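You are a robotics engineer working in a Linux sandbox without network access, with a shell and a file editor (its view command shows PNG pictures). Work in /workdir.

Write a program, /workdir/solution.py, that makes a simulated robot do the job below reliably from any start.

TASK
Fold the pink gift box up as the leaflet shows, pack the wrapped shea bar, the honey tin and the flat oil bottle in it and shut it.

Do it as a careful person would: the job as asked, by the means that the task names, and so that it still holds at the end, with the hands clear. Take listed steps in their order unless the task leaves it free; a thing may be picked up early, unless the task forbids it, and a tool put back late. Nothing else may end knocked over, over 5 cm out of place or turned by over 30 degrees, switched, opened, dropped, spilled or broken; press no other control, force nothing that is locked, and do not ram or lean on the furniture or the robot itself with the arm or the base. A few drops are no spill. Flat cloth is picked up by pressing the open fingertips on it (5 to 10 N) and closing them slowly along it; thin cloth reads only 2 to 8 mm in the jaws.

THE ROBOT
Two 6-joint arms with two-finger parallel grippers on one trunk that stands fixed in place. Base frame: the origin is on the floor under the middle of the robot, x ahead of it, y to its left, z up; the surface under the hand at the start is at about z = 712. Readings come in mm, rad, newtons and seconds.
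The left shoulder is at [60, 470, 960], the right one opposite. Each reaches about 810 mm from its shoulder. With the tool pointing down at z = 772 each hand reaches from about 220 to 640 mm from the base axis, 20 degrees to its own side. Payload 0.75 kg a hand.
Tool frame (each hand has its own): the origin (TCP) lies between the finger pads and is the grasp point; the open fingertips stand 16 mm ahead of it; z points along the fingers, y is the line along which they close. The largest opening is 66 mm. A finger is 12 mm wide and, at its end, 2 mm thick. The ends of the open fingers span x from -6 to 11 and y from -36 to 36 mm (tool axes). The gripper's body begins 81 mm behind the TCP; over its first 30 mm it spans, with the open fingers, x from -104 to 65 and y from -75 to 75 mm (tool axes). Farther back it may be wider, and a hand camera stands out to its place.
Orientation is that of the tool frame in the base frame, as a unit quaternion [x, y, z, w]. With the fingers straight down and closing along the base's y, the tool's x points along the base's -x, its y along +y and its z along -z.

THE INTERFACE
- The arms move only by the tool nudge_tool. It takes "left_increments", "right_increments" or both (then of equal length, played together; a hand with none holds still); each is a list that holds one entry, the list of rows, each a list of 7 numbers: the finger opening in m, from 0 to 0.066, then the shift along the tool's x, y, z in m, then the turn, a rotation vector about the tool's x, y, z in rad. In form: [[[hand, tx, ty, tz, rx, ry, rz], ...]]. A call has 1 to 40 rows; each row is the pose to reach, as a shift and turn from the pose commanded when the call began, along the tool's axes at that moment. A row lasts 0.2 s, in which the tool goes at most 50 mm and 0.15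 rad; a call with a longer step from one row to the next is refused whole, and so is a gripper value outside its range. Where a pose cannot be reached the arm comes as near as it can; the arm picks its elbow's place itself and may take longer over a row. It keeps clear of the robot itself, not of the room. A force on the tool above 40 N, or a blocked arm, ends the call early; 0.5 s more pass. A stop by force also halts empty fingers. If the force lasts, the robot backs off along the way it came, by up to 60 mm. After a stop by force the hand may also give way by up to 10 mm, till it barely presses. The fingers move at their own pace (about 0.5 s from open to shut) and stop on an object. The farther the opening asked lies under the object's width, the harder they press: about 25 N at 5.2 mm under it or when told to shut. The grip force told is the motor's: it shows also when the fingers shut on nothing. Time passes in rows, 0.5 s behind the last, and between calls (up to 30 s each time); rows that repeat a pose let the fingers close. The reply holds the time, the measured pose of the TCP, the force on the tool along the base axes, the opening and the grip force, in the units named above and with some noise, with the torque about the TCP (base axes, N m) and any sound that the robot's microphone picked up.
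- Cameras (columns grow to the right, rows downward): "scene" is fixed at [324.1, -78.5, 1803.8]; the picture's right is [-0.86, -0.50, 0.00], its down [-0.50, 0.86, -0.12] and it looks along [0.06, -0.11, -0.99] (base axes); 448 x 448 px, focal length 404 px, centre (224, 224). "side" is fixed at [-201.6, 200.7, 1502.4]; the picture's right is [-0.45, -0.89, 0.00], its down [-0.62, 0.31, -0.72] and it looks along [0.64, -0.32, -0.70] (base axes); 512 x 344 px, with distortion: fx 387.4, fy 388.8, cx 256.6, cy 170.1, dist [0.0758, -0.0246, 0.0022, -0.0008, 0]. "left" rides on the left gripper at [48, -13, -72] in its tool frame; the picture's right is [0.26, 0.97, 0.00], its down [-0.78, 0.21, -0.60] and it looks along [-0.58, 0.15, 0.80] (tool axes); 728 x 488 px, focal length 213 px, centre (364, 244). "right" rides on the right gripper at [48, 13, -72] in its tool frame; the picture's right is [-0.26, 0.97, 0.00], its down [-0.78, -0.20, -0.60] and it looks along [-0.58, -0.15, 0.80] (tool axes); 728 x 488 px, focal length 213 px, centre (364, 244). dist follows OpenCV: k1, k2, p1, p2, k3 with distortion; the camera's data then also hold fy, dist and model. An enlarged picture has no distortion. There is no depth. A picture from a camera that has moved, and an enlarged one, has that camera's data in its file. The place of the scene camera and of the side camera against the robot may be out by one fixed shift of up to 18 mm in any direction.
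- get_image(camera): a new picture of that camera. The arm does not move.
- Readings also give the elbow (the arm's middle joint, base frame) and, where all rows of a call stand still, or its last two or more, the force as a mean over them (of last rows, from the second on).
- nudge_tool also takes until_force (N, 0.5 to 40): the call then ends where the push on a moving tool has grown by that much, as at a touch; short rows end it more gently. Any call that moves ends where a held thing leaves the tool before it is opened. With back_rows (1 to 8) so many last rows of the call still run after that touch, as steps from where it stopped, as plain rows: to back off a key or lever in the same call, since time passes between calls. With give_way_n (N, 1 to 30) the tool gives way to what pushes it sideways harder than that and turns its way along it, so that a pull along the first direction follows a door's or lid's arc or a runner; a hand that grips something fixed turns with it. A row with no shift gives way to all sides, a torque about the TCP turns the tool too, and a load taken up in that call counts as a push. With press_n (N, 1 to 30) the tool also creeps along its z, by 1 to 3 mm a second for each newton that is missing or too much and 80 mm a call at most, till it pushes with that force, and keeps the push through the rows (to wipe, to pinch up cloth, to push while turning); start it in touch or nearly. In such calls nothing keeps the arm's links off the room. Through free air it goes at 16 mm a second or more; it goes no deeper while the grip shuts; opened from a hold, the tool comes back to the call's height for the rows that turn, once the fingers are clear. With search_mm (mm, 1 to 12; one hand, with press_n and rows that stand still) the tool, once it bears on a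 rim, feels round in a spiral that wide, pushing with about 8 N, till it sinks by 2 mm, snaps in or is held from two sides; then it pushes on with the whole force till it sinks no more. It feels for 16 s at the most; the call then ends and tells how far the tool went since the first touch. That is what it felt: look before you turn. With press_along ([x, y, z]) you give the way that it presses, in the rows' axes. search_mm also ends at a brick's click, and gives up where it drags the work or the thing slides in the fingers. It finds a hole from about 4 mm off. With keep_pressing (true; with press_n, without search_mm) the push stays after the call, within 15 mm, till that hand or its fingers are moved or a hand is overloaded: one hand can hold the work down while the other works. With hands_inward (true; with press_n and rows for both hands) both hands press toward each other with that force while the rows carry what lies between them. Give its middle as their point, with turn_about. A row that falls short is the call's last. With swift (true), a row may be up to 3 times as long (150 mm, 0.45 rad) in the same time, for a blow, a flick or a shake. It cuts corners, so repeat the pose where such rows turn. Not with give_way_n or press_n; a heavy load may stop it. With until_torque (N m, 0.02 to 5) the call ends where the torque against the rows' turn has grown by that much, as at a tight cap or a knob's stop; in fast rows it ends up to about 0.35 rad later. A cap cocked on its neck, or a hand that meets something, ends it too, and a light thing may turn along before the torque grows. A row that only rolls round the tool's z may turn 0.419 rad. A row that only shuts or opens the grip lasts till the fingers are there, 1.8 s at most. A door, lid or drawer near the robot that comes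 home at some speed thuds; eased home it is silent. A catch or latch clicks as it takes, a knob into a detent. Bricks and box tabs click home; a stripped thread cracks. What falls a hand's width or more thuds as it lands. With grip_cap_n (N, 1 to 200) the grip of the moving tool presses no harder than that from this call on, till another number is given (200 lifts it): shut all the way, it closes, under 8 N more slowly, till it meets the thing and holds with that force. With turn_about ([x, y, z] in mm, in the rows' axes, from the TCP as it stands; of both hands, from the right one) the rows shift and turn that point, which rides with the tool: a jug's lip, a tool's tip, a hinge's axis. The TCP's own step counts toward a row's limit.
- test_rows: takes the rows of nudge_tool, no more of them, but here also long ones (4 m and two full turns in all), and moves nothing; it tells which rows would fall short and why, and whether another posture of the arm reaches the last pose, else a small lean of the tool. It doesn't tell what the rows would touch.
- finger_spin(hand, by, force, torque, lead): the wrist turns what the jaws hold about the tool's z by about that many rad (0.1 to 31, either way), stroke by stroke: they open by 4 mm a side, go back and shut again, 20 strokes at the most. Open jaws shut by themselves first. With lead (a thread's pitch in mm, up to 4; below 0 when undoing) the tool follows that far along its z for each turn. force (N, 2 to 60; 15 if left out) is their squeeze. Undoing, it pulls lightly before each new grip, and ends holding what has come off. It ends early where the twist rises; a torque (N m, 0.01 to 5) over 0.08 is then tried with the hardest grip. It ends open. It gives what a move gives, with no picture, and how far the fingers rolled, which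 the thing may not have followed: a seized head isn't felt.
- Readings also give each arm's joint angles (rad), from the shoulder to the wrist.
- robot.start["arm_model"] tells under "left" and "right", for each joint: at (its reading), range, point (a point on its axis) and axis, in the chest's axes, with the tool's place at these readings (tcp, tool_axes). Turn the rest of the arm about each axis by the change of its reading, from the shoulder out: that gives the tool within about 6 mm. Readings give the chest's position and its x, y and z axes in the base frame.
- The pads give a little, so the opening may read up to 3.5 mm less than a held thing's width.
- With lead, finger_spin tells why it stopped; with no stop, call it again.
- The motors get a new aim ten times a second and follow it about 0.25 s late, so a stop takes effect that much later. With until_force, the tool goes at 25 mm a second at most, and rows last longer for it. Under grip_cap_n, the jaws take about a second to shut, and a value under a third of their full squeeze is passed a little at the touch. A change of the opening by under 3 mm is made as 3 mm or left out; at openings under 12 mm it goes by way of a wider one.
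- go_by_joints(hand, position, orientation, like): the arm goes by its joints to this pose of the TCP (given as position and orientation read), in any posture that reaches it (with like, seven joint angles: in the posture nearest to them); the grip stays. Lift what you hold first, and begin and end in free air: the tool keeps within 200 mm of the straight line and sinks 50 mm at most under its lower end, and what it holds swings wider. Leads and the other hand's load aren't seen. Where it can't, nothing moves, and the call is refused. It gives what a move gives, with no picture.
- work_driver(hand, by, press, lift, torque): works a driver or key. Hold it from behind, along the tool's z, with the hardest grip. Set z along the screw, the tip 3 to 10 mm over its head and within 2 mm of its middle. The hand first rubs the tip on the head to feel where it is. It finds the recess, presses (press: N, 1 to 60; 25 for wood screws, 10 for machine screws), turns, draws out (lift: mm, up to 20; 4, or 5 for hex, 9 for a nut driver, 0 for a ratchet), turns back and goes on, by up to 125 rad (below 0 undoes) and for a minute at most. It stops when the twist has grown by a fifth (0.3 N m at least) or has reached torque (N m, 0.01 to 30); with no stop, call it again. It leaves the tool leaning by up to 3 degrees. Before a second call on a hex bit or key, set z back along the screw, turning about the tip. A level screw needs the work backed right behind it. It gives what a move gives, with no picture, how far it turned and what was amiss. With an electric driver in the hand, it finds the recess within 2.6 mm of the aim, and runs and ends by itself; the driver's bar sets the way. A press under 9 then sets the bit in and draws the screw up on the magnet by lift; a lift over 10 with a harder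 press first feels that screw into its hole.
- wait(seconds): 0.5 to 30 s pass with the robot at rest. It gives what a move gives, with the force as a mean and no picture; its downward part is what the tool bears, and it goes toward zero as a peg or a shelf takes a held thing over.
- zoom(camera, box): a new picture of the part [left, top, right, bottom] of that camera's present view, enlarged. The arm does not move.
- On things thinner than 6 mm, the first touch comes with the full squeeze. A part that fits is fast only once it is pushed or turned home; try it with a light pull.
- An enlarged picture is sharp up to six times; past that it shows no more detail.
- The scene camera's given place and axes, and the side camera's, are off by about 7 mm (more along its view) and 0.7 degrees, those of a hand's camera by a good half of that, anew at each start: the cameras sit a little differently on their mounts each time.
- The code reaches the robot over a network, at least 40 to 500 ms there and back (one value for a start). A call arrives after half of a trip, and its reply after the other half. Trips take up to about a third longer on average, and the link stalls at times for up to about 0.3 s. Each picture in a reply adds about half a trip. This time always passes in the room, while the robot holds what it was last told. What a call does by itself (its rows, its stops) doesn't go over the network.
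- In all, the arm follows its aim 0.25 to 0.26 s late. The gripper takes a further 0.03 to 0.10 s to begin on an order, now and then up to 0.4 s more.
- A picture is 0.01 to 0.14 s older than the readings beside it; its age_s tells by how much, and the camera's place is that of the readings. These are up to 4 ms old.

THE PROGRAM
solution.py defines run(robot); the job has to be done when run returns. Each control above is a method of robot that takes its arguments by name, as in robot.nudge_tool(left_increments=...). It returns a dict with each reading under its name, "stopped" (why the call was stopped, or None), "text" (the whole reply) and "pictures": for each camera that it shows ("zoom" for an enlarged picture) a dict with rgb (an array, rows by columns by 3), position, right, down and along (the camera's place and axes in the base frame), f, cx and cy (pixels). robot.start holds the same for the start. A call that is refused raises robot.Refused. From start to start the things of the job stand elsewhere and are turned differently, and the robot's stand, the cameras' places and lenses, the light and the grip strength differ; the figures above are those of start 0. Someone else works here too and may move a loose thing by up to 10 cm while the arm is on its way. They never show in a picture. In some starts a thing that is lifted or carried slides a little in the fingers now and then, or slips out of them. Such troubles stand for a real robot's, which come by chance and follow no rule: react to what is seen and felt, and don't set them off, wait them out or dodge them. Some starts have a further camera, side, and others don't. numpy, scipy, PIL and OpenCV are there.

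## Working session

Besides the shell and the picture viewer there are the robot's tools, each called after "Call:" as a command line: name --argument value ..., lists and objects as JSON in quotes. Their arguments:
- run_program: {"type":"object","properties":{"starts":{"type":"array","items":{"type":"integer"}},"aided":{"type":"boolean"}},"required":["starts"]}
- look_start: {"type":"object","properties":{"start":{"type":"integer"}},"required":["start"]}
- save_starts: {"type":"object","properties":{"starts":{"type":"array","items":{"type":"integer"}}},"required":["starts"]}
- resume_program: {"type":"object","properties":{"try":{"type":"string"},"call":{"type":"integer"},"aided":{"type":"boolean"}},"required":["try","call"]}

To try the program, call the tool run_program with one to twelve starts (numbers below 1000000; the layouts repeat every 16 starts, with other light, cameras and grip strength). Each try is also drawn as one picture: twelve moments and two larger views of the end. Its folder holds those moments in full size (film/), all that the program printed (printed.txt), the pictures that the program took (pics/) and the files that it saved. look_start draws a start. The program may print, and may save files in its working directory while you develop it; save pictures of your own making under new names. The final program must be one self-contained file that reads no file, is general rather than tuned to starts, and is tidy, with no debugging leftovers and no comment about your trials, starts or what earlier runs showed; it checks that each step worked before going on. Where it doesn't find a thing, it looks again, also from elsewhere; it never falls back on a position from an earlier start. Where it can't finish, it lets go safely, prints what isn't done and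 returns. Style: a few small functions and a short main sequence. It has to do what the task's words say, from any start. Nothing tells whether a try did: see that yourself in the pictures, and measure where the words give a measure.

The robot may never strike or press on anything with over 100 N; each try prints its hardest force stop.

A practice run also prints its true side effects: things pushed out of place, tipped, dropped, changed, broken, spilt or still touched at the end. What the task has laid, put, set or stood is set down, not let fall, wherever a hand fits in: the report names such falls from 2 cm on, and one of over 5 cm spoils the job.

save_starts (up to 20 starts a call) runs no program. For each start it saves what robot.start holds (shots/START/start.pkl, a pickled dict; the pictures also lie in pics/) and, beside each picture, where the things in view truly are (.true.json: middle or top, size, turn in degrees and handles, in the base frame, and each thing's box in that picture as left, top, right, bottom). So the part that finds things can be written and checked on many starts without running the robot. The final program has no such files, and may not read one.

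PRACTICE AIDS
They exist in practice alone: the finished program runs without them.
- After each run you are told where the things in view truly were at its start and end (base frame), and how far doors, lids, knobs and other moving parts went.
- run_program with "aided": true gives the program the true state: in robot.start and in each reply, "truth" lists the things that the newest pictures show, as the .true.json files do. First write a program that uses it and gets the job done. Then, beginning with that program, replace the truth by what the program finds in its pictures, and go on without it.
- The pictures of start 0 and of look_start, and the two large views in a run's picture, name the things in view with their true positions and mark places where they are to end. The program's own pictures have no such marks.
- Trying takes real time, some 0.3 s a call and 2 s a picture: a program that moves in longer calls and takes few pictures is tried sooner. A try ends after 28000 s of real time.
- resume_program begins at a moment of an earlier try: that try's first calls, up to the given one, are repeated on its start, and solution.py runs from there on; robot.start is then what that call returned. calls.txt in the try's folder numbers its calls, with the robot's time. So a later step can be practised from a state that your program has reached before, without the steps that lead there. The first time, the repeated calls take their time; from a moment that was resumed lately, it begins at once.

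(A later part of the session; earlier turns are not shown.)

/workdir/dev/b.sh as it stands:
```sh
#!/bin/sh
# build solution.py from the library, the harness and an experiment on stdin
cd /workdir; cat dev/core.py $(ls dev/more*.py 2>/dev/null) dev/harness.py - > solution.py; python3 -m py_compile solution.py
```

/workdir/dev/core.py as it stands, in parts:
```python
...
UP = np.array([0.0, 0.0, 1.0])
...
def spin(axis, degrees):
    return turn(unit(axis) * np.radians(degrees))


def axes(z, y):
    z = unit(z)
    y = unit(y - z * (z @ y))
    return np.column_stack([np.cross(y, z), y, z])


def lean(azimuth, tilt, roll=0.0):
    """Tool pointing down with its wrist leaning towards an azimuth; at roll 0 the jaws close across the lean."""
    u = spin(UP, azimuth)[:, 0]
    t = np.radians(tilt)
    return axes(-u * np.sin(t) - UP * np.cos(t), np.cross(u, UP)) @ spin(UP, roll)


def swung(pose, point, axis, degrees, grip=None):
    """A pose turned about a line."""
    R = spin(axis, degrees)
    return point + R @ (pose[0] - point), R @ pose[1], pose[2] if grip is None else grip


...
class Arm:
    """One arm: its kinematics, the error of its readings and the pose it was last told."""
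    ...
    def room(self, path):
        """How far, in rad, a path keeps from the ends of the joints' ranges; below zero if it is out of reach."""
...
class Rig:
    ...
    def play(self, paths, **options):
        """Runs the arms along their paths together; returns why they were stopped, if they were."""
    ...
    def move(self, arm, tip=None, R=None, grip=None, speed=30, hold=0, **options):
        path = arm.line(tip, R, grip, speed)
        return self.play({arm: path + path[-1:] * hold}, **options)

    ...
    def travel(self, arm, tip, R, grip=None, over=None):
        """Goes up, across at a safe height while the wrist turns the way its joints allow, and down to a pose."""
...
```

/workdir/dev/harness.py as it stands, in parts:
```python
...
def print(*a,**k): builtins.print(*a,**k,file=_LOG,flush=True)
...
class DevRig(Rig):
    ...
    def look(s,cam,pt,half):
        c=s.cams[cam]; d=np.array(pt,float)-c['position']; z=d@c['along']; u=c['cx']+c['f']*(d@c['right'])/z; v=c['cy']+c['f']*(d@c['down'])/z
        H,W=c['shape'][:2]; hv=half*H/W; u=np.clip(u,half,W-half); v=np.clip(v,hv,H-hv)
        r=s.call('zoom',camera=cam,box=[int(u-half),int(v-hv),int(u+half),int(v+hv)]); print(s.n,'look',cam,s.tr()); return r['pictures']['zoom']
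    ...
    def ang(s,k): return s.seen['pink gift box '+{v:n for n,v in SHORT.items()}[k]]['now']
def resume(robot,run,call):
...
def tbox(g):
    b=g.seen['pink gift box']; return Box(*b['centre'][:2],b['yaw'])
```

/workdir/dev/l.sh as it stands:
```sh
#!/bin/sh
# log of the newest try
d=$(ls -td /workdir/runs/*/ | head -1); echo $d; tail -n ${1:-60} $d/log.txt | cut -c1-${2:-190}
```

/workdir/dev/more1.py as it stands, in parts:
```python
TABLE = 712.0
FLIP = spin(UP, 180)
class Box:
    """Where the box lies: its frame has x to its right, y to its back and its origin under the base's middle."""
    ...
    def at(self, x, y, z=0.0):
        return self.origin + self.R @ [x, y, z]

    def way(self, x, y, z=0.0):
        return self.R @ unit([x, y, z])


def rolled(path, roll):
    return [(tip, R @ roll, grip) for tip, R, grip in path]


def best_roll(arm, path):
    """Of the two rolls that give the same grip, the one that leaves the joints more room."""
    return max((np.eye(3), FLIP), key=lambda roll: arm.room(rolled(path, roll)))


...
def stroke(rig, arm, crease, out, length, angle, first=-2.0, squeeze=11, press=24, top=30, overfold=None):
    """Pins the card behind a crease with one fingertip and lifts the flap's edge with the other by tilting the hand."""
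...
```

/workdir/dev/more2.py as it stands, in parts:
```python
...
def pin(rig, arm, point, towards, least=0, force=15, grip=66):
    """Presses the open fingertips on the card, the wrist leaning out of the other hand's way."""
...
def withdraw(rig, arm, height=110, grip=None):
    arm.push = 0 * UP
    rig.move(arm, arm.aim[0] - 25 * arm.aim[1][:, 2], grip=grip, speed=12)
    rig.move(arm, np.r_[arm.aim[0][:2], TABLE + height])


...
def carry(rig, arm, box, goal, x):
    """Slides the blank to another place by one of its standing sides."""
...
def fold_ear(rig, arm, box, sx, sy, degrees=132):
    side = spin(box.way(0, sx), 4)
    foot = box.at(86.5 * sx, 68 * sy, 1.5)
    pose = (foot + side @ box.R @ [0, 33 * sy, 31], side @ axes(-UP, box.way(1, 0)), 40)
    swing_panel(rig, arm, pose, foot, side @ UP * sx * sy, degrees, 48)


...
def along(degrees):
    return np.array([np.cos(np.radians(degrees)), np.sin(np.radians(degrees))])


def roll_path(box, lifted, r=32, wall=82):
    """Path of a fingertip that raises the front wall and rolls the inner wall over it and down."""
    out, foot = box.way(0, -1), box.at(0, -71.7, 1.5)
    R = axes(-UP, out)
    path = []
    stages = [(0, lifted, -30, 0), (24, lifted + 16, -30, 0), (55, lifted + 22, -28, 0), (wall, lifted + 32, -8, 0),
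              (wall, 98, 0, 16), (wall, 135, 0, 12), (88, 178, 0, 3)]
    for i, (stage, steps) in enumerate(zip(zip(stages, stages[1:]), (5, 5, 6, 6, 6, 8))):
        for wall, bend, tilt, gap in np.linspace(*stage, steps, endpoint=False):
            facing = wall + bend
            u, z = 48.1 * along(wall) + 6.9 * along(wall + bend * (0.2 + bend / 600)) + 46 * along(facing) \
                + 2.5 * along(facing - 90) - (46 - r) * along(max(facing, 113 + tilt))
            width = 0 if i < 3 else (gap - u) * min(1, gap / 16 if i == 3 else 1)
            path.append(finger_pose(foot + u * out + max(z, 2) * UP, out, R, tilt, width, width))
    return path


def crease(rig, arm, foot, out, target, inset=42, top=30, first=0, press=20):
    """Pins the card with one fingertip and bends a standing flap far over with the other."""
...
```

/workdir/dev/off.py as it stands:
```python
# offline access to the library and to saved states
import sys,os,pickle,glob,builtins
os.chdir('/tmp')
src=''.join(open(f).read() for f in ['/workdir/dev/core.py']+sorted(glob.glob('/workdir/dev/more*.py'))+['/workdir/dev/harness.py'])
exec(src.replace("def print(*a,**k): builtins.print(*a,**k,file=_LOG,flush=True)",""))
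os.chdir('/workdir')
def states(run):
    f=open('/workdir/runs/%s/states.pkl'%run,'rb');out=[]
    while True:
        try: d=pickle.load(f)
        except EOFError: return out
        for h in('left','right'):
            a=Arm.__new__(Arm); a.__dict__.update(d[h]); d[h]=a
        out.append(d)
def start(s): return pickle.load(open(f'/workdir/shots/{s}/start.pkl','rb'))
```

```bash
cd /workdir; cat dev/lay.py; cd dev; python3 lay.py; ls -t /tmp/*.png | head -3
```

```text
import json,glob,numpy as np,cv2,sys
sys.path.insert(0,'dev')
from pnp import OUT
def things(s):
    d={}
    for f in glob.glob(f'/workdir/shots/{s}/pics/*.true.json'):
        for t in json.load(open(f))['things']: d[t['name']]=t
    return d
def rot(a): a=np.radians(a); return np.array([[np.cos(a),-np.sin(a)],[np.sin(a),np.cos(a)]])
if __name__=='__main__':
    tiles=[]
    for s in range(16):
        im=np.full((230,350,3),255,np.uint8); k=.3
        P=lambda p:np.round(np.c_[(480-np.array(p)[:,1])*k,(760-np.array(p)[:,0])*k]).astype(np.int32)
        cv2.polylines(im,[P([(180,480),(180,-700)])],0,(0,0,0)); cv2.polylines(im,[P([(0,0),(760,0)])],0,(200,200,200))
        for y in(470,-470): cv2.circle(im,tuple(P([(60,y)])[0].tolist()),int(598*k),(200,200,200))
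        for n,t in things(s).items():
            if n=='pink gift box': cv2.fillPoly(im,[P(OUT@rot(t['yaw']).T+t['centre'][:2])],(220,180,255))
            elif 'size' in t and 'centre' in t:
                c=np.array([(1,1),(1,-1),(-1,-1),(-1,1)])*np.array(t['size'][:2])/2
                col={'wrapped shea bar':(0,160,220),'honey tin':(0,220,220),'flat oil bottle':(0,140,0)}.get(n)
                q=P(c@rot(t.get('yaw',0)).T+t['centre'][:2])
                cv2.fillPoly(im,[q],col) if col else cv2.polylines(im,[q],1,(200,80,0))
        cv2.polylines(im,[P(OUT@rot(float(sys.argv[3])).T+[float(sys.argv[1]),float(sys.argv[2])])],1,(0,0,200))
        cv2.putText(im,str(s),(5,20),0,.6,(0,0,0),2); im[-1]=0; im[:,-1]=0; tiles.append(im)
    cv2.imwrite('/tmp/m.png',np.vstack([np.hstack(tiles[i:i+4]) for i in range(0,16,4)]))
/tmp/m.png
/tmp/all.png
/tmp/leaf.pngTraceback (most recent call last):
  File "/workdir/dev/lay.py", line 24, in <module>
    cv2.polylines(im,[P(OUT@rot(float(sys.argv[3])).T+[float(sys.argv[1]),float(sys.argv[2])])],1,(0,0,200))
                                      ~~~~~~~~^^^
IndexError: list index out of range
```

```bash
cd /workdir; python3 dev/lay.py 360 -20 180
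```

```text
(no output)
```

View /tmp/m.png

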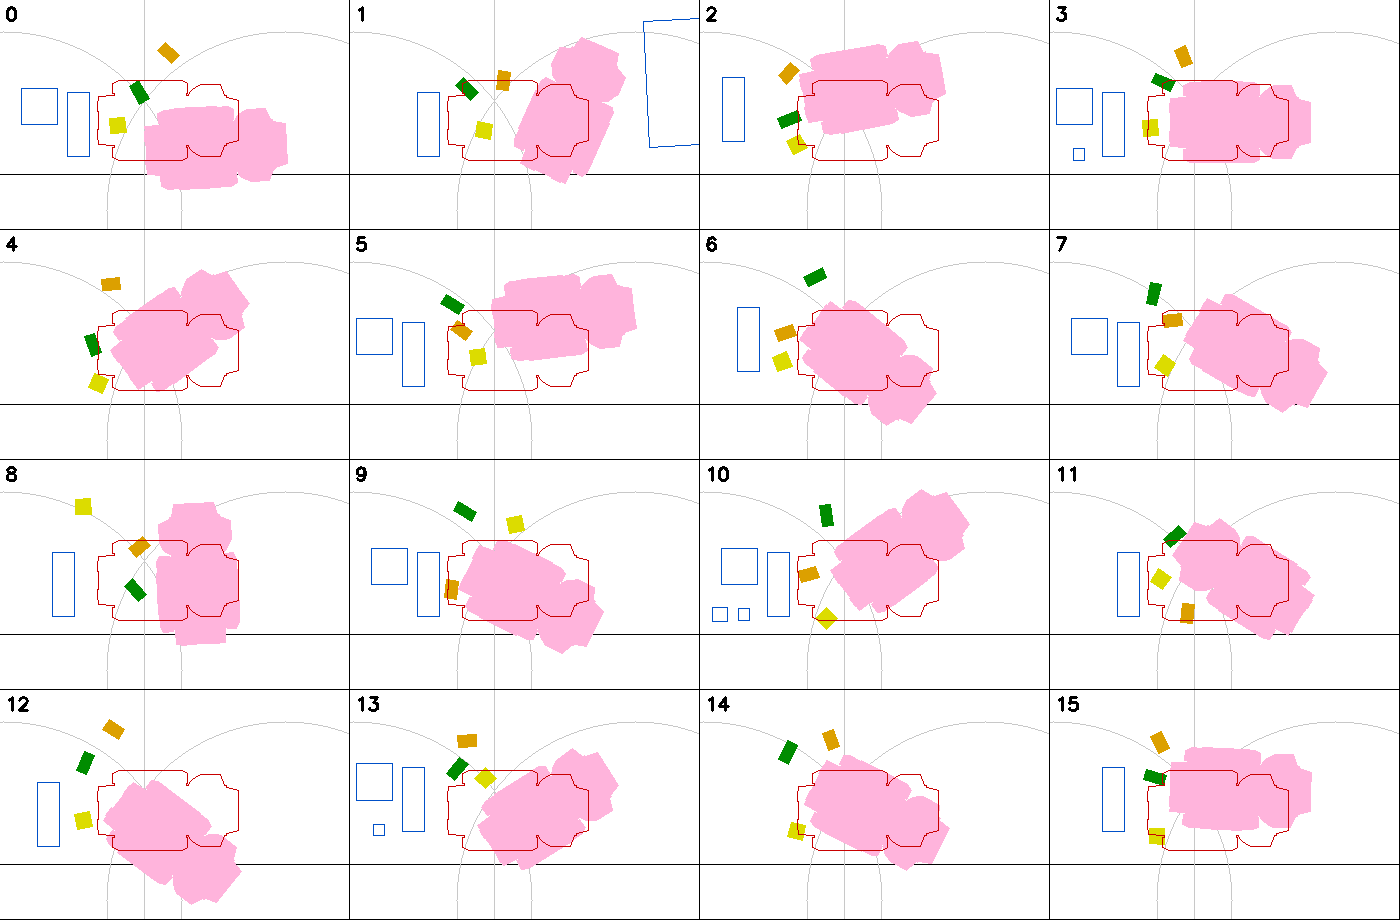

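```bash
cd /workdir; cat > /tmp/t1.py <<'E'
exec(open('/workdir/dev/off.py').read())
st=start(15); L,R=Arm('left',st),Arm('right',st)
print(L.range.T)
def ear_room(arm,box,sx,sy,deg,r=33):
    foot = box.at(86.5 * sx, 68 * sy, 1.5)
    pose = (foot + box.R @ [0, r * sy, 31], axes(-UP, box.way(1, 0)), 40)
    arc = [swung(pose, foot, UP*sx*sy, a, 0) for a in np.linspace(0, deg, 8)]
    arc=[(arc[0][0]+35*UP,*arc[0][1:])]+arc+[(arc[5][0]+45*UP,*arc[5][1:])]
    return max(arm.room(rolled(arc,r)) for r in (np.eye(3),FLIP))
for y in(0,-20,-45,-80,-120):
  for x in(340,360,380):
    b=Box(x,y,180)
    print(x,y,'front L',['%.2f'%ear_room(L,b,sx,-1,148) for sx in(1,-1)],'back R',['%.2f'%ear_room(R,b,sx,1,148) for sx in(1,-1)],'front R',['%.2f'%ear_room(R,b,sx,-1,148) for sx in(1,-1)])
E
python3 /tmp/t1.py
```

```text
[[-3.  -1.8  0.2 -3.   0.2 -3. ]
 [ 3.   1.2  3.1  3.   2.2  3. ]]
340 0 front L ['0.01', '0.22'] back R ['0.01', '0.23'] front R ['-0.83', '-71.50']
360 0 front L ['0.18', '0.17'] back R ['0.18', '0.17'] front R ['-2.29', '-82.36']
380 0 front L ['0.39', '0.10'] back R ['0.39', '0.10'] front R ['-18.19', '-93.61']
340 -20 front L ['0.01', '0.16'] back R ['0.01', '0.28'] front R ['0.01', '-55.09']
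360 -20 front L ['0.18', '0.09'] back R ['0.18', '0.23'] front R ['-0.02', '-66.21']
380 -20 front L ['0.35', '0.00'] back R ['0.39', '0.18'] front R ['-0.12', '-77.73']
340 -45 front L ['0.01', '0.05'] back R ['0.01', '0.34'] front R ['0.01', '-34.83']
360 -45 front L ['0.18', '-0.06'] back R ['0.18', '0.30'] front R ['0.13', '-46.31']
380 -45 front L ['0.27', '-6.35'] back R ['0.39', '0.25'] front R ['0.09', '-58.18']
340 -80 front L ['0.01', '-9.95'] back R ['0.01', '0.42'] front R ['0.01', '-4.50']
360 -80 front L ['0.18', '-25.93'] back R ['0.18', '0.38'] front R ['0.18', '-19.02']
380 -80 front L ['0.14', '-31.99'] back R ['0.39', '0.33'] front R ['0.24', '-31.41']
340 -120 front L ['0.01', '-42.46'] back R ['0.01', '0.49'] front R ['0.01', '0.11']
360 -120 front L ['0.01', '-53.57'] back R ['0.18', '0.45'] front R ['0.18', '0.02']
380 -120 front L ['-0.08', '-67.07'] back R ['0.36', '0.41'] front R ['0.36', '-0.13']
```

```bash
cd /workdir; dev/b.sh <<'E'
PARK={'left':(np.array([330,250,880.]),lean(90,10,90)),'right':(np.array([330,-330,880.]),lean(-90,10,-90))}
def park(g,a): g.travel(a,*PARK[a.name])
def run(robot):
    g=resume(robot,'036_start15',121)
    L,R=g.left,g.right
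    b=tbox(g); crease(g,R,b.at(-86.5,0),b.way(-1,0),165)
    b=tbox(g); crease(g,R,b.at(86.5,0),b.way(1,0),165)
    park(g,L)
    carry(g,R,tbox(g),Box(355,-15,180),-86.5)
    g.look('scene',tbox(g).at(0,0),60); b=tbox(g)
    pin(g,R,b.at(0,190,3),b.way(0,1))
    for sx in(1,-1):
        print('== ear',sx); fold_ear(g,L,tbox(g),sx,-1,148)
    withdraw(g,R); park(g,R)
    pin(g,L,tbox(g).at(0,-150,3),b.way(0,-1),least=15)
    for sx in(1,-1):
        print('== ear',sx); fold_ear(g,R,tbox(g),sx,1,148)
    withdraw(g,L); park(g,R)
    g.look('side',tbox(g).at(0,0),90)
    a=0
    for i in range(6):
        b=tbox(g); print('== stroke',a)
        stroke(g,L,b.at(0,-124),b.way(0,-1),48.5,a,overfold=100 if a>24 else None)
        a=g.ang('IW')+g.ang('WT')
        if a>45: break
    g.look('side',tbox(g).at(0,0),90)
E
```

```text
(no output)
```

Call:
resume_program --try "036_start15" --call 121 --aided true

```text
start 15: the program ran to its end; ended at 591 s after 115 calls; force stops 0; side effects: none; picture: runs/037_start15/film.png
truly, at the start (base frame, mm): pink gift box middle [432.0, -93.0, 713.0], turned 178.0 degrees; wrapped shea bar middle [586.0, 116.0, 722.0], turned -154.0 degrees; pink gift box inside top [432.0, -94.0, 715.0], turned 178.0 degrees; honey tin middle [274.0, 125.0, 722.0], turned -2.0 degrees; flat oil bottle middle [470.0, 131.0, 721.0], turned 162.0 degrees; pink gift box right side middle [321.0, -88.0, 713.0], turned to 0.0 degrees (shut 90.0, open 0.0); pink gift box right front ear middle [325.0, 9.0, 713.0], turned to -0.0 degrees (shut 90.0, open 0.0); pink gift box right back ear middle [317.0, -183.0, 713.0], turned to 0.0 degrees (shut 90.0, open 0.0); pink gift box front wall middle [436.0, 3.0, 713.0],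 turned to -0.0 degrees (shut 90.0, open 0.0); pink gift box back wall middle [428.0, -188.0, 713.0], turned to -0.0 degrees (shut 90.0, open 0.0); pink gift box wall top middle [437.0, 30.0, 713.0], turned to -0.0 degrees (shut 90.0, open 0.0); pink gift box inner wall middle [438.0, 57.0, 713.0], turned to 0.0 degrees (shut 90.0, open 0.0); pink gift box right lid wing middle [324.0, -278.0, 713.0], turned to 0.0 degrees (shut 90.0, open 0.0); pink gift box left side middle [542.0, -97.0, 713.0], turned to 0.0 degrees (shut 90.0, open 0.0); blue dish middle [396.0, 270.0, 719.0], turned 0.0 degrees; pink gift box lid middle [424.0, -279.0, 713.0], turned to -0.0 degrees (shut 90.0, open 0.0)
truly, at the end (base frame, mm): pink gift box middle [359.0, -31.0, 714.0], turned -180.0 degrees; wrapped shea bar middle [586.0, 116.0, 722.0], turned -154.0 degrees; pink gift box inside top [359.0, -32.0, 715.0], turned -180.0 degrees; honey tin middle [248.0, 143.0, 722.0], turned 26.0 degrees; flat oil bottle middle [472.0, 148.0, 721.0], turned 145.0 degrees; pink gift box inner wall middle [358.0, 107.0, 735.0], turned to 55.8 degrees (shut 90.0, open 0.0); pink gift box wall top middle [358.0, 93.0, 714.0], turned to 6.0 degrees (shut 90.0, open 0.0); pink gift box front wall middle [358.0, 65.0, 714.0], turned to -0.0 degrees (shut 90.0, open 0.0); pink gift box right front ear middle [298.0, 40.0, 740.0], turned to 84.8 degrees (shut 90.0, open 0.0); pink gift box left front ear middle [422.0, 41.0, 743.0], turned to 84.8 degrees (shut 90.0, open 0.0); pink gift box right side middle [270.0, -31.0, 738.0], turned to 84.2 degrees (shut 90.0, open 0.0); pink gift box left side middle [451.0, -30.0, 737.0], turned to 77.0 degrees (shut 90.0, open 0.0); pink gift box lid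 flap middle [360.0, -303.0, 714.0], turned to 0.1 degrees (shut 90.0, open 0.0); blue dish middle [396.0, 270.0, 719.0], turned 0.0 degrees; pink gift box right back ear middle [297.0, -102.0, 740.0], turned to 84.8 degrees (shut 90.0, open 0.0); pink gift box left back ear middle [425.0, -101.0, 743.0], turned to 85.3 degrees (shut 90.0, open 0.0)
truly, parts that move: pink gift box right side turns from 90 (shut) to 0 (open) degrees: 0 at the start, 0 to 148.8 on the way, 84.2 at the end; pink gift box right front ear turns from 90 (shut) to 0 (open) degrees: -0 at the start, -28 to 147.7 on the way, 84.8 at the end; pink gift box right back ear turns from 90 (shut) to 0 (open) degrees: 0 at the start, -28.2 to 147.5 on the way, 84.8 at the end; pink gift box front wall turns from 90 (shut) to 0 (open) degrees: -0 at the start, -0.2 to 0.4 on the way, -0 at the end; pink gift box back wall turns from 90 (shut) to 0 (open) degrees: -0 at the start, -2 to 0.3 on the way, -0.1 at the end; pink gift box wall top turns from 90 (shut) to 0 (open) degrees: -0 at the start, -0.2 to 18 on the way, 6 at the end; pink gift box inner wall turns from 90 (shut) to 0 (open) degrees: 0 at the start, 0 to 99.6 on the way, 55.8 at the end; pink gift box right lid wing turns from 90 (shut) to 0 (open) degrees: 0 at the start, 0 to 0.3 on the way, 0.3 at the end
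```

```bash
cd /workdir; dev/l.sh 200 190 | awk '/==|look|TEXT|force|stop/ || NR%3==0' | cut -c1-175
```

```text
123 R 270s [-77.4   1.7   9.5] e [ 0.1  1.7 -0.5] t0.2/0.0 F [-4 -3  1] w 65.9 0N (394 -143 714 y178 t0) LS=80 RS=83 LFE=0 RFE=-3 LBE=0 RBE=-3 
127 R 281s [-102.8    3.3   30.5] e [-0.8 -1.1  0.7] t-30.0/-30.0 F [ 0  1 -2] w 65.9 0N (365 -143 714 y-179 t0) LS=80 RS=82 LFE=-1 RFE=-3 LBE=-1 RBE=-3 
130 R 290s [76.7 -1.2 11.1] e [-0.8 -1.2  1.1] t0.1/-0.0 F [0 0 2] w 65.9 0N (365 -143 714 y-179 t0) LS=80 RS=82 LFE=-1 RFE=-3 LBE=-1 RBE=-3 
134 R 302s [94.4  1.3 31.6] e [-0.6 -1.6  1.1] t-29.7/-30.0 F [ 3  2 -3] w 65.9 0N (387 -143 714 y179 t0) LS=79 RS=87 LFE=-1 RFE=-10 LBE=-1 RBE=-10 
138 L 313s [  63.9 -392.   168.2] e [ 0.1 -0.   0.2] t9.9/10.0 F [ 1 -1  2] w 65.9 0N (387 -143 714 y179 t0) LS=79 RS=87 LFE=-1 RFE=-10 LBE=-1 RBE=-10 
141 R 321s [-87.8   2.   31.1] e [ 1.7  2.6 -1.9] t-0.4/0.0 F [-1  0  6] w 2.0 20N (384 -142 713 y178 t0) LS=88 RS=87 LFE=-1 LBE=-1 RBE=-10 
144 R 328s [-88.3   0.4  61.3] e [-1.8 -1.6  3.3] t0.4/0.0 F [ 0  1 -2] w 33.9 0N (355 -13 714 y180 t0) LS=80 RS=87 LFE=-1 LBE=-1 RBE=-10 
146 look scene (355 -13 714 y180 t0) LS=80 RS=87 LFE=-1 LBE=-1
147 R 335s [ -1.  190.6  27.6] e [-1.   0.6 -0.4] t0.1/0.0 F [0 0 1] w 65.9 0N (355 -13 714 y180 t0) LS=80 RS=87 LBE=-1 RBE=-10 
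150 R 340s [  0.6 192.6   4.7] e [ 0.6  2.6 -0.1] t-0.1/0.0 F [ 0  0 20] w 65.9 0N (355 -13 714 y180 t0) LS=80 RS=87 LBE=-1 RBE=-10 
== ear 1
152 L 351s [  91.  -100.9   66.6] e [-0.1  0.1 -0.7] t-4.3/-4.0 F [0 0 2] w 40.2 0N (355 -13 714 y180 t0) RS=86 RFE=-10 RBE=-10 
155 L 362s [ 70.5 -36.9  34.3] e [-0.7  3.1  0.6] t3.2/3.4 F [-1  0 -1] w 2.0 21N (355 -13 715 y180 t0) RS=84 RFE=147 LBE=-1 RBE=-10 BW=-2 LID=2 
159 L 372s [ 57.3 -58.6  59.6] e [-1.7 -0.6  0.1] t1.0/1.2 F [ 2 -3 -2] w 17.9 0N (355 -13 714 y180 t0) RS=84 RFE=85 LBE=-1 BW=0 
== ear -1
161 L 378s [ -90.7 -101.4   67. ] e [ 0.4 -0.4 -0.3] t-4.1/-4.0 F [1 0 1] w 40.2 0N (355 -13 714 y180 t0) LS=80 LFE=-1 LBE=-1 BW=0 
164 L 388s [-69.  -37.8  33.1] e [ 2.3  2.2 -0.6] t3.4/3.4 F [-5  5  1] w 2.0 21N (355 -13 714 y180 t0) LS=85 LFE=147 LBE=-1 RBE=-10 LID=0 
168 L 398s [-58.1 -56.6  60.2] e [-0.1  1.4  0.6] t0.9/1.2 F [ 0  1 -2] w 17.9 0N (356 -13 714 y180 t0) LS=76 LFE=86 RFE=85 
171 R 403s [ -1.7 190.1 112.9] e [-1.7  0.1  2.9] t0.3/0.0 F [ 1  0 -2] w 65.9 0N (355 -13 714 y180 t0) LS=76 LFE=85 RFE=85 LBE=-1 
174 L 419s [   1.1 -150.7   27.9] e [ 1.1 -0.7 -0.1] t0.3/0.0 F [-1  0  2] w 65.9 0N (355 -13 714 y180 t0) LS=76 RS=84 LFE=85 RFE=85 
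177 L 424s [   1.  -150.8    4.8] e [-0.  -0.8 -0.3] t0.0/0.0 F [ 5 -5 14] w 65.5 0N (356 -13 714 y180 t0) LS=76 RS=84 LFE=85 RFE=85 
== ear 1
179 R 436s [ 90.9 101.5  67.5] e [0.8 0.5 0.1] t4.0/4.0 F [1 0 2] w 39.0 0N (355 -13 714 y180 t0) RS=84 LFE=85 RFE=85 RBE=-10 
182 R 447s [70.  42.2 32.9] e [-0.2  2.1 -0.7] t-3.5/-3.4 F [-2 -6  3] w 2.0 20N (355 -13 714 y180 t0) LS=76 RS=86 LFE=85 RFE=85 RBE=147 BW=0 
186 R 457s [58.8 60.1 58.6] e [ 0.8  2.1 -0.9] t-1.5/-1.2 F [ 0  1 -2] w 17.9 0N (355 -13 714 y180 t0) RS=84 LFE=85 RFE=85 RBE=85 
== ear -1
188 R 463s [-91.2 103.2  66.7] e [-0.1  2.2 -0.6] t4.1/4.0 F [-2  0  2] w 40.2 0N (355 -13 714 y180 t0) LS=76 LFE=85 RFE=85 LBE=-1 
191 R 474s [-70.   39.3  32.8] e [ 0.2 -0.7 -0.8] t-3.5/-3.4 F [-4 -4  1] w 2.0 20N (356 -13 714 y-180 t0) LS=85 LFE=85 RFE=85 LBE=148 RBE=85 
195 R 484s [-58.5  56.5  63.1] e [-0.5 -1.5  3.5] t-0.8/-1.2 F [ 1  1 -3] w 17.9 0N (356 -13 714 y-180 t0) LS=77 LFE=85 RFE=85 LBE=86 RBE=85 
198 L 488s [  -0.9 -155.3  109.4] e [-0.9  0.2 -0.6] t-0.3/0.0 F [ 0  0 -2] w 65.9 0N (355 -12 714 y-180 t0) LS=77 LFE=85 RFE=85 LBE=85 RBE=85 
200 look side (355 -12 714 y-180 t0) LS=77 RS=84 LFE=85 RFE=85
== stroke 0
203 L 510s [   2.7 -146.7    7.8] e [ 2.7 -1.3 -1.8] t4.2/4.5 F [-2  2  0] w 65.9 0N (355 -12 714 y-180 t0) LS=77 RS=84 LFE=85 RFE=85 RBE=85 
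206 L 514s [   0.2 -143.5    2.3] e [ 0.2 -5.  -0.2] t1.6/2.0 F [-4  7 28] w 65.1 0N (355 -12 714 y-180 t0) LS=77 RS=84 LFE=85 RFE=85 RBE=85 WT=0 
209 L 525s [   0.1 -123.9   59.4] e [-0.9  1.2  2.2] t-29.7/-30.0 F [ 0  0 -2] w 65.9 0N (356 -16 714 y180 t0) LS=77 RS=84 LFE=85 RFE=85 LBE=85 RBE=85 WT=3 IW=5 
== stroke 8.8
211 L 530s [   1.9 -146.6    9.3] e [ 1.9 -1.8 -0.3] t4.4/4.5 F [-2  1  1] w 65.9 0N (356 -16 714 y180 t0) LS=77 RS=84 LFE=85 RFE=85 RBE=85 WT=3 IW=5 
214 L 534s [   0.  -139.5    2.2] e [ 0.  -1.6 -0.5] t1.9/2.0 F [-2  3 23] w 65.9 0N (356 -16 714 y180 t0) LS=77 RS=84 LFE=85 RFE=85 LBE=85 RBE=85 WT=3 IW=5 
217 L 545s [   1.5 -122.9   58.7] e [0.5 0.6 1.4] t-29.9/-30.0 F [ 1  0 -2] w 65.9 0N (357 -19 714 y180 t0) LS=77 RS=84 LFE=85 RFE=85 LBE=85 RBE=85 WT=3 IW=12 
== stroke 16.3
219 L 549s [   0.1 -144.    10.8] e [ 0.1 -0.5  1.2] t4.5/4.5 F [-2  2  2] w 65.9 0N (357 -19 714 y180 t0) LS=77 RS=84 LFE=85 RFE=85 RBE=85 WT=3 IW=12 
222 L 554s [  -0.  -137.7    2.2] e [-0.  -1.1 -0.3] t2.0/2.0 F [-1  3 22] w 65.9 1N (357 -19 713 y180 t0) LS=77 RS=84 LFE=85 RFE=85 LBE=85 RBE=85 WT=3 IW=12 
225 L 564s [   1.1 -122.7   57.7] e [ 0.1 -0.6  0.5] t-29.8/-30.0 F [ 0  0 -2] w 65.5 0N (358 -22 714 y180 t0) LS=77 RS=84 LFE=85 RFE=85 LBE=85 RBE=85 WT=5 IW=21 
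== stroke 26.1
227 L 568s [   0.5 -141.1    9.6] e [ 0.5 -0.7 -0.1] t4.2/4.5 F [-3  3  2] w 65.5 0N (358 -22 714 y180 t0) LS=77 RS=84 LFE=85 RFE=85 RBE=85 WT=5 IW=21 
230 L 573s [  -2.1 -135.2    2.2] e [-2.1 -1.7 -0.3] t2.1/2.0 F [ 0  2 20] w 65.9 0N (358 -22 713 y180 t0) LS=77 RS=84 LFE=85 RFE=85 LBE=85 RBE=85 WT=5 IW=21 
234 L 589s [   1.3 -137.9   21.6] e [0.3 2.2 0.4] t-29.7/-30.0 F [ 3 -6 -1] w 65.9 0N (359 -31 714 y-180 t0) LS=77 RS=84 LFE=84 RFE=84 LBE=85 RBE=84 WT=6 IW=55 
236 look side (359 -31 714 y-180 t0) LS=77 RS=84 LFE=84 RFE=84 LBE=85 RBE=84 WT=6 IW=55
```

```bash
cd /workdir; head -14 runs/037_start15/log.txt | cut -c1-170; tail -8 runs/037_start15/log.txt | cut -c1-190
```

```text
122 R 268s [-76.6   2.1  61.4] e [ 0.9  2.1 -1.6] t-0.0/0.0 F [ 0 -1  1] w 65.9 0N (394 -143 714 y178 t0) LS=80 RS=83 LFE=0 RFE=-3 LBE=0 RBE=-3 
123 R 270s [-77.4   1.7   9.5] e [ 0.1  1.7 -0.5] t0.2/0.0 F [-4 -3  1] w 65.9 0N (394 -143 714 y178 t0) LS=80 RS=83 LFE=0 RFE=-3 LBE=0 RBE=-3 
124 R 271s [-77.5   1.9   4.2] e [-0.   1.9  1.2] t0.3/0.0 F [-4 -3  8] w 65.9 0N (394 -143 713 y178 t0) LS=80 RS=83 LFE=0 RFE=-3 LBE=0 RBE=-3 
125 R 276s [-70.1   4.2   9.8] e [-6.   6.5  0.7] t-30.0/-30.0 F [ 6  2 13] w 16.4 4N (381 -146 713 y179 t0) LS=135 RS=83 LFE=-2 RFE=-3 LBE=-2 RBE=-3 
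127 R 281s [-102.8    3.3   30.5] e [-0.8 -1.1  0.7] t-30.0/-30.0 F [ 0  1 -2] w 65.9 0N (365 -143 714 y-179 t0) LS=80 RS=82 LFE=-1 RFE=-3 LBE=-1 RBE=-3 
128 R 282s [-85.6   1.3  80.3] e [ 1.4 -2.3 -0.5] t-30.2/-30.0 F [ 3  2 -2] w 65.9 0N (365 -143 714 y-179 t0) LS=80 RS=82 LFE=-1 RFE=-3 LBE=-1 RBE=-3 
129 R 288s [77.7  0.6 62.4] e [ 0.2  0.6 -0.6] t-0.2/-0.0 F [0 0 0] w 65.9 0N (365 -143 714 y-179 t0) LS=80 RS=82 LFE=-1 RFE=-3 LBE=-1 RBE=-3 
130 R 290s [76.7 -1.2 11.1] e [-0.8 -1.2  1.1] t0.1/-0.0 F [0 0 2] w 65.9 0N (365 -143 714 y-179 t0) LS=80 RS=82 LFE=-1 RFE=-3 LBE=-1 RBE=-3 
131 R 292s [77.2  0.   4.9] e [-0.3  0.   1.9] t0.1/-0.0 F [-2 -3 12] w 65.5 0N (365 -143 713 y-179 t0) LS=80 RS=82 LFE=-1 RFE=-3 LBE=-1 RBE=-3 
132 R 297s [59.8 -0.7 11.3] e [ 7.7 -1.6  1.6] t-31.0/-30.0 F [-9 -7 30] w 18.3 10N (366 -142 713 y-179 t0) LS=80 RS=146 LFE=-1 RFE=-21 LBE=-1 RBE=-21 
134 R 302s [94.4  1.3 31.6] e [-0.6 -1.6  1.1] t-29.7/-30.0 F [ 3  2 -3] w 65.9 0N (387 -143 714 y179 t0) LS=79 RS=87 LFE=-1 RFE=-10 LBE=-1 RBE=-10 
135 R 303s [77.9  2.2 83.3] e [-2.1 -0.2  1.9] t-29.6/-30.0 F [ 0 -1 -2] w 65.9 0N (387 -143 714 y179 t0) LS=79 RS=87 LFE=-1 RFE=-10 LBE=-1 RBE=-10 
136 L 310s [  60.  -389.9  245.2] e [-3.9  2.1  7.2] t10.8/10.0 F [-3  2  0] w 65.9 0N (387 -143 714 y179 t0) LS=79 RS=87 LFE=-1 RFE=-10 LBE=-1 RBE=-10 
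138 L 313s [  63.9 -392.   168.2] e [ 0.1 -0.   0.2] t9.9/10.0 F [ 1 -1  2] w 65.9 0N (387 -143 714 y179 t0) LS=79 RS=87 LFE=-1 RFE=-10 LBE=-1 RBE=-10 
228 L 570s [  -0.8 -140.3    3.3] e [-0.8  0.2  0.7] t4.5/4.5 F [-2  1  7] w 65.5 0N (358 -22 714 y180 t0) LS=77 RS=84 LFE=85 RFE=85 RBE=85 WT=5 IW=21 
229 L 571s [  -2.3 -135.3    3.4] e [-2.3 -1.8  0.1] t4.2/4.5 F [-2  3  1] w 65.9 0N (358 -22 714 y180 t0) LS=77 RS=84 LFE=85 RFE=85 LBE=85 RBE=85 WT=5 IW=21 
230 L 573s [  -2.1 -135.2    2.2] e [-2.1 -1.7 -0.3] t2.1/2.0 F [ 0  2 20] w 65.9 0N (358 -22 713 y180 t0) LS=77 RS=84 LFE=85 RFE=85 LBE=85 RBE=85 WT=5 IW=21 
231 L 580s [  -2.8 -120.9   14.3] e [-2.8  3.4 -3.6] t-29.0/-30.0 F [ 0  3 22] w 43.7 0N (358 -21 714 y180 t0) LS=77 RS=84 LFE=84 RFE=84 LBE=85 RBE=85 WT=14 IW=71 
232 L 583s [  -2.4 -112.6    9.2] e [-2.4 -0.1 -1.9] t-29.4/-30.0 F [-4  8 26] w 22.2 0N (358 -21 714 y180 t0) LS=77 RS=84 LFE=84 RFE=84 LBE=85 RBE=85 WT=15 IW=98 
234 L 589s [   1.3 -137.9   21.6] e [0.3 2.2 0.4] t-29.7/-30.0 F [ 3 -6 -1] w 65.9 0N (359 -31 714 y-180 t0) LS=77 RS=84 LFE=84 RFE=84 LBE=85 RBE=84 WT=6 IW=55 
235 L 590s [  -0.  -124.4   59.8] e [-1.   0.7  2.6] t-29.6/-30.0 F [ 0  0 -2] w 65.9 0N (359 -31 714 y-180 t0) LS=77 RS=84 LFE=84 RFE=84 LBE=85 RBE=84 WT=6 IW=55 
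236 look side (359 -31 714 y-180 t0) LS=77 RS=84 LFE=84 RFE=84 LBE=85 RBE=84 WT=6 IW=55
```

```bash
cd /workdir; cat >> dev/more2.py <<'E'


def follow(rig, arm, path, most=25, **options):
    """Follows a path against a springy load, pushing the harder the farther the fingertips trail."""
    for first in range(0, len(path), 2):
        stopped = rig.play({arm: path[first:first + 2]}, **options)
        if stopped:
            return stopped
        arm.push = arm.push + 0.8 * (arm.aim[0] - arm.pose()[0])
        arm.push = arm.push * min(1, most / max(np.linalg.norm(arm.push), 1))


def fold_over(rig, arm, foot, out, length, angle, target, tilt=0):
    """Pushes a raised flap far over with the pad and tip of the outer finger."""
    R = spin(np.cross(out, UP), tilt) @ axes(-UP, out)
    across = R[:, 1]
    path = []
    for a in np.r_[angle - 10, np.arange(angle, target, 8), target, target, target, target]:
        u, z = (length - 12) * along(a) + 1.5 * along(a - 90) + 12 * along(a) @ [1, 0] * (a < 90) * np.array([1, 0])
        path.append((foot + u * out + z * UP - 33 * across, R, 66))
    path = rolled(path, best_roll(arm, path))
    rig.travel(arm, path[0][0] + 30 * UP + 5 * out, path[0][1], 66, over=TABLE + 90)
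    follow(rig, arm, path)
    arm.push = 0 * UP
    rig.play({arm: path[-5:len(path) // 3:-1]})
    withdraw(rig, arm, 90)
E
dev/b.sh <<'E'
PARK={'left':(np.array([330,250,880.]),lean(90,10,90)),'right':(np.array([330,-330,880.]),lean(-90,10,-90))}
def park(g,a): g.travel(a,*PARK[a.name])
def run(robot):
    g=resume(robot,'037_start15',236)
    L,R=g.left,g.right
    withdraw(g,L); park(g,L)
    pin(g,R,tbox(g).at(0,35,3),tbox(g).way(0,1),least=35,grip=24)
    b=tbox(g); a=g.ang('IW')+g.ang('WT')
    fold_over(g,L,b.at(0,-126,4.5),b.way(0,-1),46,a,178)
    g.look('side',tbox(g).at(0,0),70)
E
```

```text
(no output)
```

Call:
resume_program --try "037_start15" --call 236 --aided true

```text
start 15: the program ran to its end; ended at 637 s after 23 calls; force stops 0; side effects: kit box is still touched; kit box right back ear is still touched; picture: runs/038_start15/film.png
truly, at the start (base frame, mm): pink gift box middle [432.0, -93.0, 713.0], turned 178.0 degrees; wrapped shea bar middle [586.0, 116.0, 722.0], turned -154.0 degrees; pink gift box inside top [432.0, -94.0, 715.0], turned 178.0 degrees; honey tin middle [274.0, 125.0, 722.0], turned -2.0 degrees; flat oil bottle middle [470.0, 131.0, 721.0], turned 162.0 degrees; pink gift box right side middle [321.0, -88.0, 713.0], turned to 0.0 degrees (shut 90.0, open 0.0); pink gift box right front ear middle [325.0, 9.0, 713.0], turned to -0.0 degrees (shut 90.0, open 0.0); pink gift box right back ear middle [317.0, -183.0, 713.0], turned to 0.0 degrees (shut 90.0, open 0.0); pink gift box front wall middle [436.0, 3.0, 713.0], turned to -0.0 degrees (shut 90.0, open 0.0); pink gift box back wall middle [428.0, -188.0, 713.0], turned to -0.0 degrees (shut 90.0, open 0.0); pink gift box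 wall top middle [437.0, 30.0, 713.0], turned to -0.0 degrees (shut 90.0, open 0.0); pink gift box inner wall middle [438.0, 57.0, 713.0], turned to 0.0 degrees (shut 90.0, open 0.0); pink gift box right lid wing middle [324.0, -278.0, 713.0], turned to 0.0 degrees (shut 90.0, open 0.0); pink gift box left side middle [542.0, -97.0, 713.0], turned to 0.0 degrees (shut 90.0, open 0.0); blue dish middle [396.0, 270.0, 719.0], turned 0.0 degrees; pink gift box lid middle [424.0, -279.0, 713.0], turned to -0.0 degrees (shut 90.0, open 0.0)
truly, at the end (base frame, mm): pink gift box middle [359.0, -29.0, 713.0], turned -180.0 degrees; wrapped shea bar middle [586.0, 116.0, 722.0], turned -154.0 degrees; pink gift box inside top [359.0, -31.0, 715.0], turned -180.0 degrees; honey tin middle [248.0, 143.0, 722.0], turned 26.0 degrees; flat oil bottle middle [472.0, 148.0, 721.0], turned 145.0 degrees; pink gift box back wall middle [359.0, -125.0, 713.0], turned to 0.1 degrees (shut 90.0, open 0.0); pink gift box right back ear middle [297.0, -100.0, 740.0], turned to 85.5 degrees (shut 90.0, open 0.0); pink gift box left back ear middle [425.0, -100.0, 743.0], turned to 85.3 degrees (shut 90.0, open 0.0); pink gift box inner wall middle [359.0, 94.0, 739.0], turned to 88.6 degrees (shut 90.0, open 0.0); pink gift box left front ear middle [423.0, 42.0, 743.0], turned to 84.8 degrees (shut 90.0, open 0.0); pink gift box right front ear middle [299.0, 41.0, 741.0], turned to 84.8 degrees (shut 90.0, open 0.0); pink gift box right side middle [270.0, -30.0, 737.0], turned to 83.4 degrees (shut 90.0, open 0.0); pink gift box left side middle [451.0, -29.0, 737.0], turned to 76.9 degrees (shut 90.0, open 0.0); pink gift box front wall middle [359.0, 66.0, 714.0], turned to 1.2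 degrees (shut 90.0, open 0.0); pink gift box wall top middle [359.0, 94.0, 715.0], turned to 8.5 degrees (shut 90.0, open 0.0); pink gift box lid middle [360.0, -216.0, 714.0], turned to -0.1 degrees (shut 90.0, open 0.0)
truly, parts that move: pink gift box right side turns from 90 (shut) to 0 (open) degrees: 0 at the start, 0 to 148.8 on the way, 83.4 at the end; pink gift box right front ear turns from 90 (shut) to 0 (open) degrees: -0 at the start, -28 to 147.7 on the way, 84.8 at the end; pink gift box right back ear turns from 90 (shut) to 0 (open) degrees: 0 at the start, -28.2 to 147.5 on the way, 85.5 at the end; pink gift box front wall turns from 90 (shut) to 0 (open) degrees: -0 at the start, -0.2 to 3.9 on the way, 1.2 at the end; pink gift box back wall turns from 90 (shut) to 0 (open) degrees: -0 at the start, -2 to 0.3 on the way, 0.1 at the end; pink gift box wall top turns from 90 (shut) to 0 (open) degrees: -0 at the start, -0.2 to 21.8 on the way, 8.5 at the end; pink gift box inner wall turns from 90 (shut) to 0 (open) degrees: 0 at the start, 0 to 154.6 on the way, 88.6 at the end; pink gift box right lid wing turns from 90 (shut) to 0 (open) degrees: 0 at the start, 0 to 0.3 on the way, 0.3 at the end
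```

```bash
cd /workdir; dev/l.sh 18 190 | sed 's/LBE=[0-9]* //;s/RBE=[0-9]* //'
```

```text
/workdir/runs/038_start15/
242 R 610s [-0.1 34.6 10.9] e [-0.1 -0.4  0.9] t0.2/0.0 F [-1 -1  2] w 24.2 0N (359 -31 714 y-180 t0) LS=77 RS=84 LFE=84 RFE=84 WT=6 
243 R 612s [-1.6 34.7  8.1] e [-1.6 -2.3  5.1] t0.1/0.0 F [-4 -5 12] w 24.2 0N (359 -29 713 y-180 t0) LS=77 RS=84 LFE=84 RFE=84 WT=6 
244 R 614s [-0.8 34.9  8.1] e [-1.8 -2.1  0. ] t0.1/0.0 F [ 3  4 15] w 24.2 0N (360 -29 713 y-180 t0) LS=77 RS=83 LFE=84 RFE=84 WT=6 
245 L 616s [   0.2 -129.2   59.9] e [ 1.2 -1.6 -0.4] t-0.4/-0.0 F [0 1 1] w 65.9 0N (359 -29 713 y-180 t0) LS=76 RS=83 LFE=84 RFE=84 WT=6 IW=55 
246 L 618s [  -2.6 -116.2   35. ] e [-1.6 -0.1  1.2] t-0.1/0.0 F [-2  4  1] w 65.9 0N (359 -29 713 y-180 t0) LS=76 RS=83 LFE=84 RFE=84 WT=6 IW=55 
247 L 619s [   0.9 -104.5   35.6] e [ 1.9 -0.3 -1.8] t-0.4/0.0 F [-3  5  1] w 65.9 0N (359 -29 713 y-180 t0) LS=76 RS=83 LFE=84 RFE=84 FW=1 WT=7 IW=66 
248 L 620s [ -2.  -93.5  38.5] e [-1.  -1.3 -0. ] t-0.4/0.0 F [-3  6  3] w 65.9 0N (359 -29 713 y-180 t0) LS=76 RS=83 LFE=84 RFE=84 FW=3 WT=9 IW=77 
249 L 622s [ -2.2 -83.6  38. ] e [-1.2 -0.7  1.1] t-0.1/0.0 F [-2  6  2] w 65.9 0N (359 -29 713 y-180 t0) LS=76 RS=83 LFE=84 RFE=84 FW=3 WT=11 IW=92 
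250 L 623s [ -1.9 -74.6  33.6] e [-0.9 -0.3  0.6] t-0.2/0.0 F [-2  7  1] w 65.9 0N (359 -29 713 y-180 t0) LS=76 RS=83 LFE=84 RFE=84 FW=3 WT=13 IW=108 
251 L 625s [  0.3 -67.   27. ] e [1.3 0.2 0.3] t-0.2/0.0 F [-1  8  3] w 65.9 0N (359 -29 713 y-180 t0) LS=76 RS=83 LFE=84 RFE=84 FW=1 WT=13 IW=126 
252 L 626s [  0.1 -61.1  18.7] e [ 1.1  1.  -0. ] t-0.2/0.0 F [-2  6  3] w 65.9 0N (359 -29 713 y-180 t0) LS=76 RS=83 LFE=84 RFE=84 FW=0 WT=13 IW=143 
253 L 628s [ -0.1 -58.   10.9] e [0.9 1.4 1.3] t-0.0/0.0 F [-4  5  6] w 65.9 0N (359 -29 713 y-180 t0) LS=76 RS=83 LFE=84 RFE=84 WT=16 IW=154 
254 L 629s [ -0.1 -57.4   8.8] e [0.9 1.7 1.6] t-0.0/0.0 F [-5  5  8] w 65.9 0N (359 -29 713 y-180 t0) LS=76 RS=83 LFE=84 RFE=84 WT=20 IW=154 
255 L 630s [ -0.3 -57.3   8.2] e [0.7 1.8 1. ] t-0.0/0.0 F [-3 -2  8] w 65.9 0N (359 -29 713 y-180 t0) LS=76 RS=83 LFE=84 RFE=84 WT=21 IW=154 
256 L 633s [ -1.5 -81.3  38.1] e [-0.5  1.6  1.1] t-0.2/0.0 F [ 3 -5 -1] w 65.9 0N (359 -29 713 y-180 t0) LS=76 RS=83 LFE=84 RFE=84 WT=9 IW=99 
257 L 635s [ -1.  -81.3  63.4] e [-0.   1.6  1.4] t0.1/0.0 F [ 0  0 -2] w 65.9 0N (359 -29 713 y-180 t0) LS=76 RS=83 LFE=84 RFE=84 FW=1 WT=8 IW=88 
258 L 636s [ -2.2 -80.1  92. ] e [-1.2  2.7  2. ] t0.3/0.0 F [ 1 -1 -1] w 65.9 0N (359 -29 713 y-180 t0) LS=76 RS=83 LFE=84 RFE=84 FW=1 WT=8 IW=88 
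259 look side (359 -29 713 y-180 t0) LS=76 RS=83 LFE=84 RFE=84 FW=1 WT=8 IW=88
```

```bash
cd /workdir; sed -i 's/(wall, lifted + 32, -8, 0)/(wall, min(lifted + 32, 88), -8, 0)/' dev/more2.py
dev/b.sh <<'E'
PARK={'left':(np.array([330,250,880.]),lean(90,10,90)),'right':(np.array([330,-330,880.]),lean(-90,10,-90))}
def park(g,a): g.travel(a,*PARK[a.name])
def run(robot):
    g=resume(robot,'037_start15',236)
    L,R=g.left,g.right
    withdraw(g,L); park(g,L)
    pin(g,R,tbox(g).at(0,35,3),tbox(g).way(0,1),least=35,grip=12)
    b=tbox(g); a=g.ang('IW')+g.ang('WT')
    path=roll_path(b,a); path=rolled(path,best_roll(L,path)); print('room',L.room(path))
    t,M,_=path[0]
    g.travel(L,t+b.way(0,-1)*15+10*UP,M,0,over=TABLE+90)
    follow(g,L,path+path[-1:]*3,grip_cap_n=200)
    g.look('side',b.at(0,0),70)
    g.play({L:[(*path[-1][:2],0)]*3})
    g.look('side',b.at(0,0),70)
    L.push=0*UP
    g.move(L,grip=30,hold=2); withdraw(g,L); park(g,L); withdraw(g,R); park(g,R)
    g.look('side',b.at(0,0),70)
E
```

```text
(no output)
```

Call:
resume_program --try "037_start15" --call 236 --aided true

```text
start 15: the program ran to its end; ended at 693 s after 41 calls; force stops 0; side effects: none; picture: runs/039_start15/film.png
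truly, at the start (base frame, mm): pink gift box middle [432.0, -93.0, 713.0], turned 178.0 degrees; wrapped shea bar middle [586.0, 116.0, 722.0], turned -154.0 degrees; pink gift box inside top [432.0, -94.0, 715.0], turned 178.0 degrees; honey tin middle [274.0, 125.0, 722.0], turned -2.0 degrees; flat oil bottle middle [470.0, 131.0, 721.0], turned 162.0 degrees; pink gift box right side middle [321.0, -88.0, 713.0], turned to 0.0 degrees (shut 90.0, open 0.0); pink gift box right front ear middle [325.0, 9.0, 713.0], turned to -0.0 degrees (shut 90.0, open 0.0); pink gift box right back ear middle [317.0, -183.0, 713.0], turned to 0.0 degrees (shut 90.0, open 0.0); pink gift box front wall middle [436.0, 3.0, 713.0], turned to -0.0 degrees (shut 90.0, open 0.0); pink gift box back wall middle [428.0, -188.0, 713.0], turned to -0.0 degrees (shut 90.0, open 0.0); pink gift box wall top middle [437.0, 30.0, 713.0], turned to -0.0 degrees (shut 90.0, open 0.0); pink gift box inner wall middle [438.0, 57.0, 713.0], turned to 0.0 degrees (shut 90.0, open 0.0); pink gift box right lid wing middle [324.0, -278.0, 713.0], turned to 0.0 degrees (shut 90.0, open 0.0); pink gift box left side middle [542.0, -97.0, 713.0], turned to 0.0 degrees (shut 90.0, open 0.0); blue dish middle [396.0, 270.0, 719.0], turned 0.0 degrees; pink gift box lid middle [424.0, -279.0, 713.0], turned to -0.0 degrees (shut 90.0, open 0.0)
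truly, at the end (base frame, mm): pink gift box middle [358.0, -31.0, 713.0], turned -177.0 degrees; wrapped shea bar middle [586.0, 116.0, 722.0], turned -154.0 degrees; pink gift box inside top [358.0, -32.0, 715.0], turned -177.0 degrees; honey tin middle [248.0, 143.0, 722.0], turned 26.0 degrees; flat oil bottle middle [472.0, 148.0, 721.0], turned 145.0 degrees; blue dish middle [396.0, 270.0, 719.0], turned 0.0 degrees; pink gift box lid flap middle [370.0, -303.0, 714.0], turned to 0.1 degrees (shut 90.0, open 0.0); beeswax candle middle [296.0, 385.0, 732.0], turned 0.0 degrees; pink gift box inner wall middle [352.0, 108.0, 734.0], turned to 53.2 degrees (shut 90.0, open 0.0); pink gift box lid middle [367.0, -217.0, 714.0], turned to 0.0 degrees (shut 90.0, open 0.0); pink gift box right lid wing middle [267.0, -224.0, 714.0], turned to 0.2 degrees (shut 90.0, open 0.0); pink gift box wall top middle [353.0, 92.0, 714.0], turned to 3.9 degrees (shut 90.0, open 0.0); white bowl middle [456.0, 400.0, 744.0], turned 0.0 degrees; pink gift box left lid wing middle [467.0, -215.0, 714.0], turned to 0.2 degrees (shut 90.0, open 0.0); pink gift box front wall middle [354.0, 65.0, 714.0], turned to 0.0 degrees (shut 90.0, open 0.0); pink gift box left front ear middle [443.0, 69.0, 739.0], turned to 16.4 degrees (shut 90.0, open 0.0)
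truly, parts that move: pink gift box right side turns from 90 (shut) to 0 (open) degrees: 0 at the start, 0 to 84.2 on the way, 70.9 at the end; pink gift box right front ear turns from 90 (shut) to 0 (open) degrees: -0 at the start, -0 to 164.5 on the way, 90.6 at the end; pink gift box right back ear turns from 90 (shut) to 0 (open) degrees: 0 at the start, 0 to 84.8 on the way, 84.7 at the end; pink gift box front wall turns from 90 (shut) to 0 (open) degrees: -0 at the start, -0 to 6.5 on the way, 0 at the end; pink gift box back wall turns from 90 (shut) to 0 (open) degrees: -0 at the start, -0 to 0.4 on the way, 0 at the end; pink gift box wall top turns from 90 (shut) to 0 (open) degrees: -0 at the start, -0 to 8.3 on the way, 3.9 at the end; pink gift box inner wall turns from 90 (shut) to 0 (open) degrees: 0 at the start, 0 to 69.5 on the way, 53.2 at the end; pink gift box right lid wing turns from 90 (shut) to 0 (open) degrees: 0 at the start, 0 to 0.3 on the way, 0.2 at the end
```

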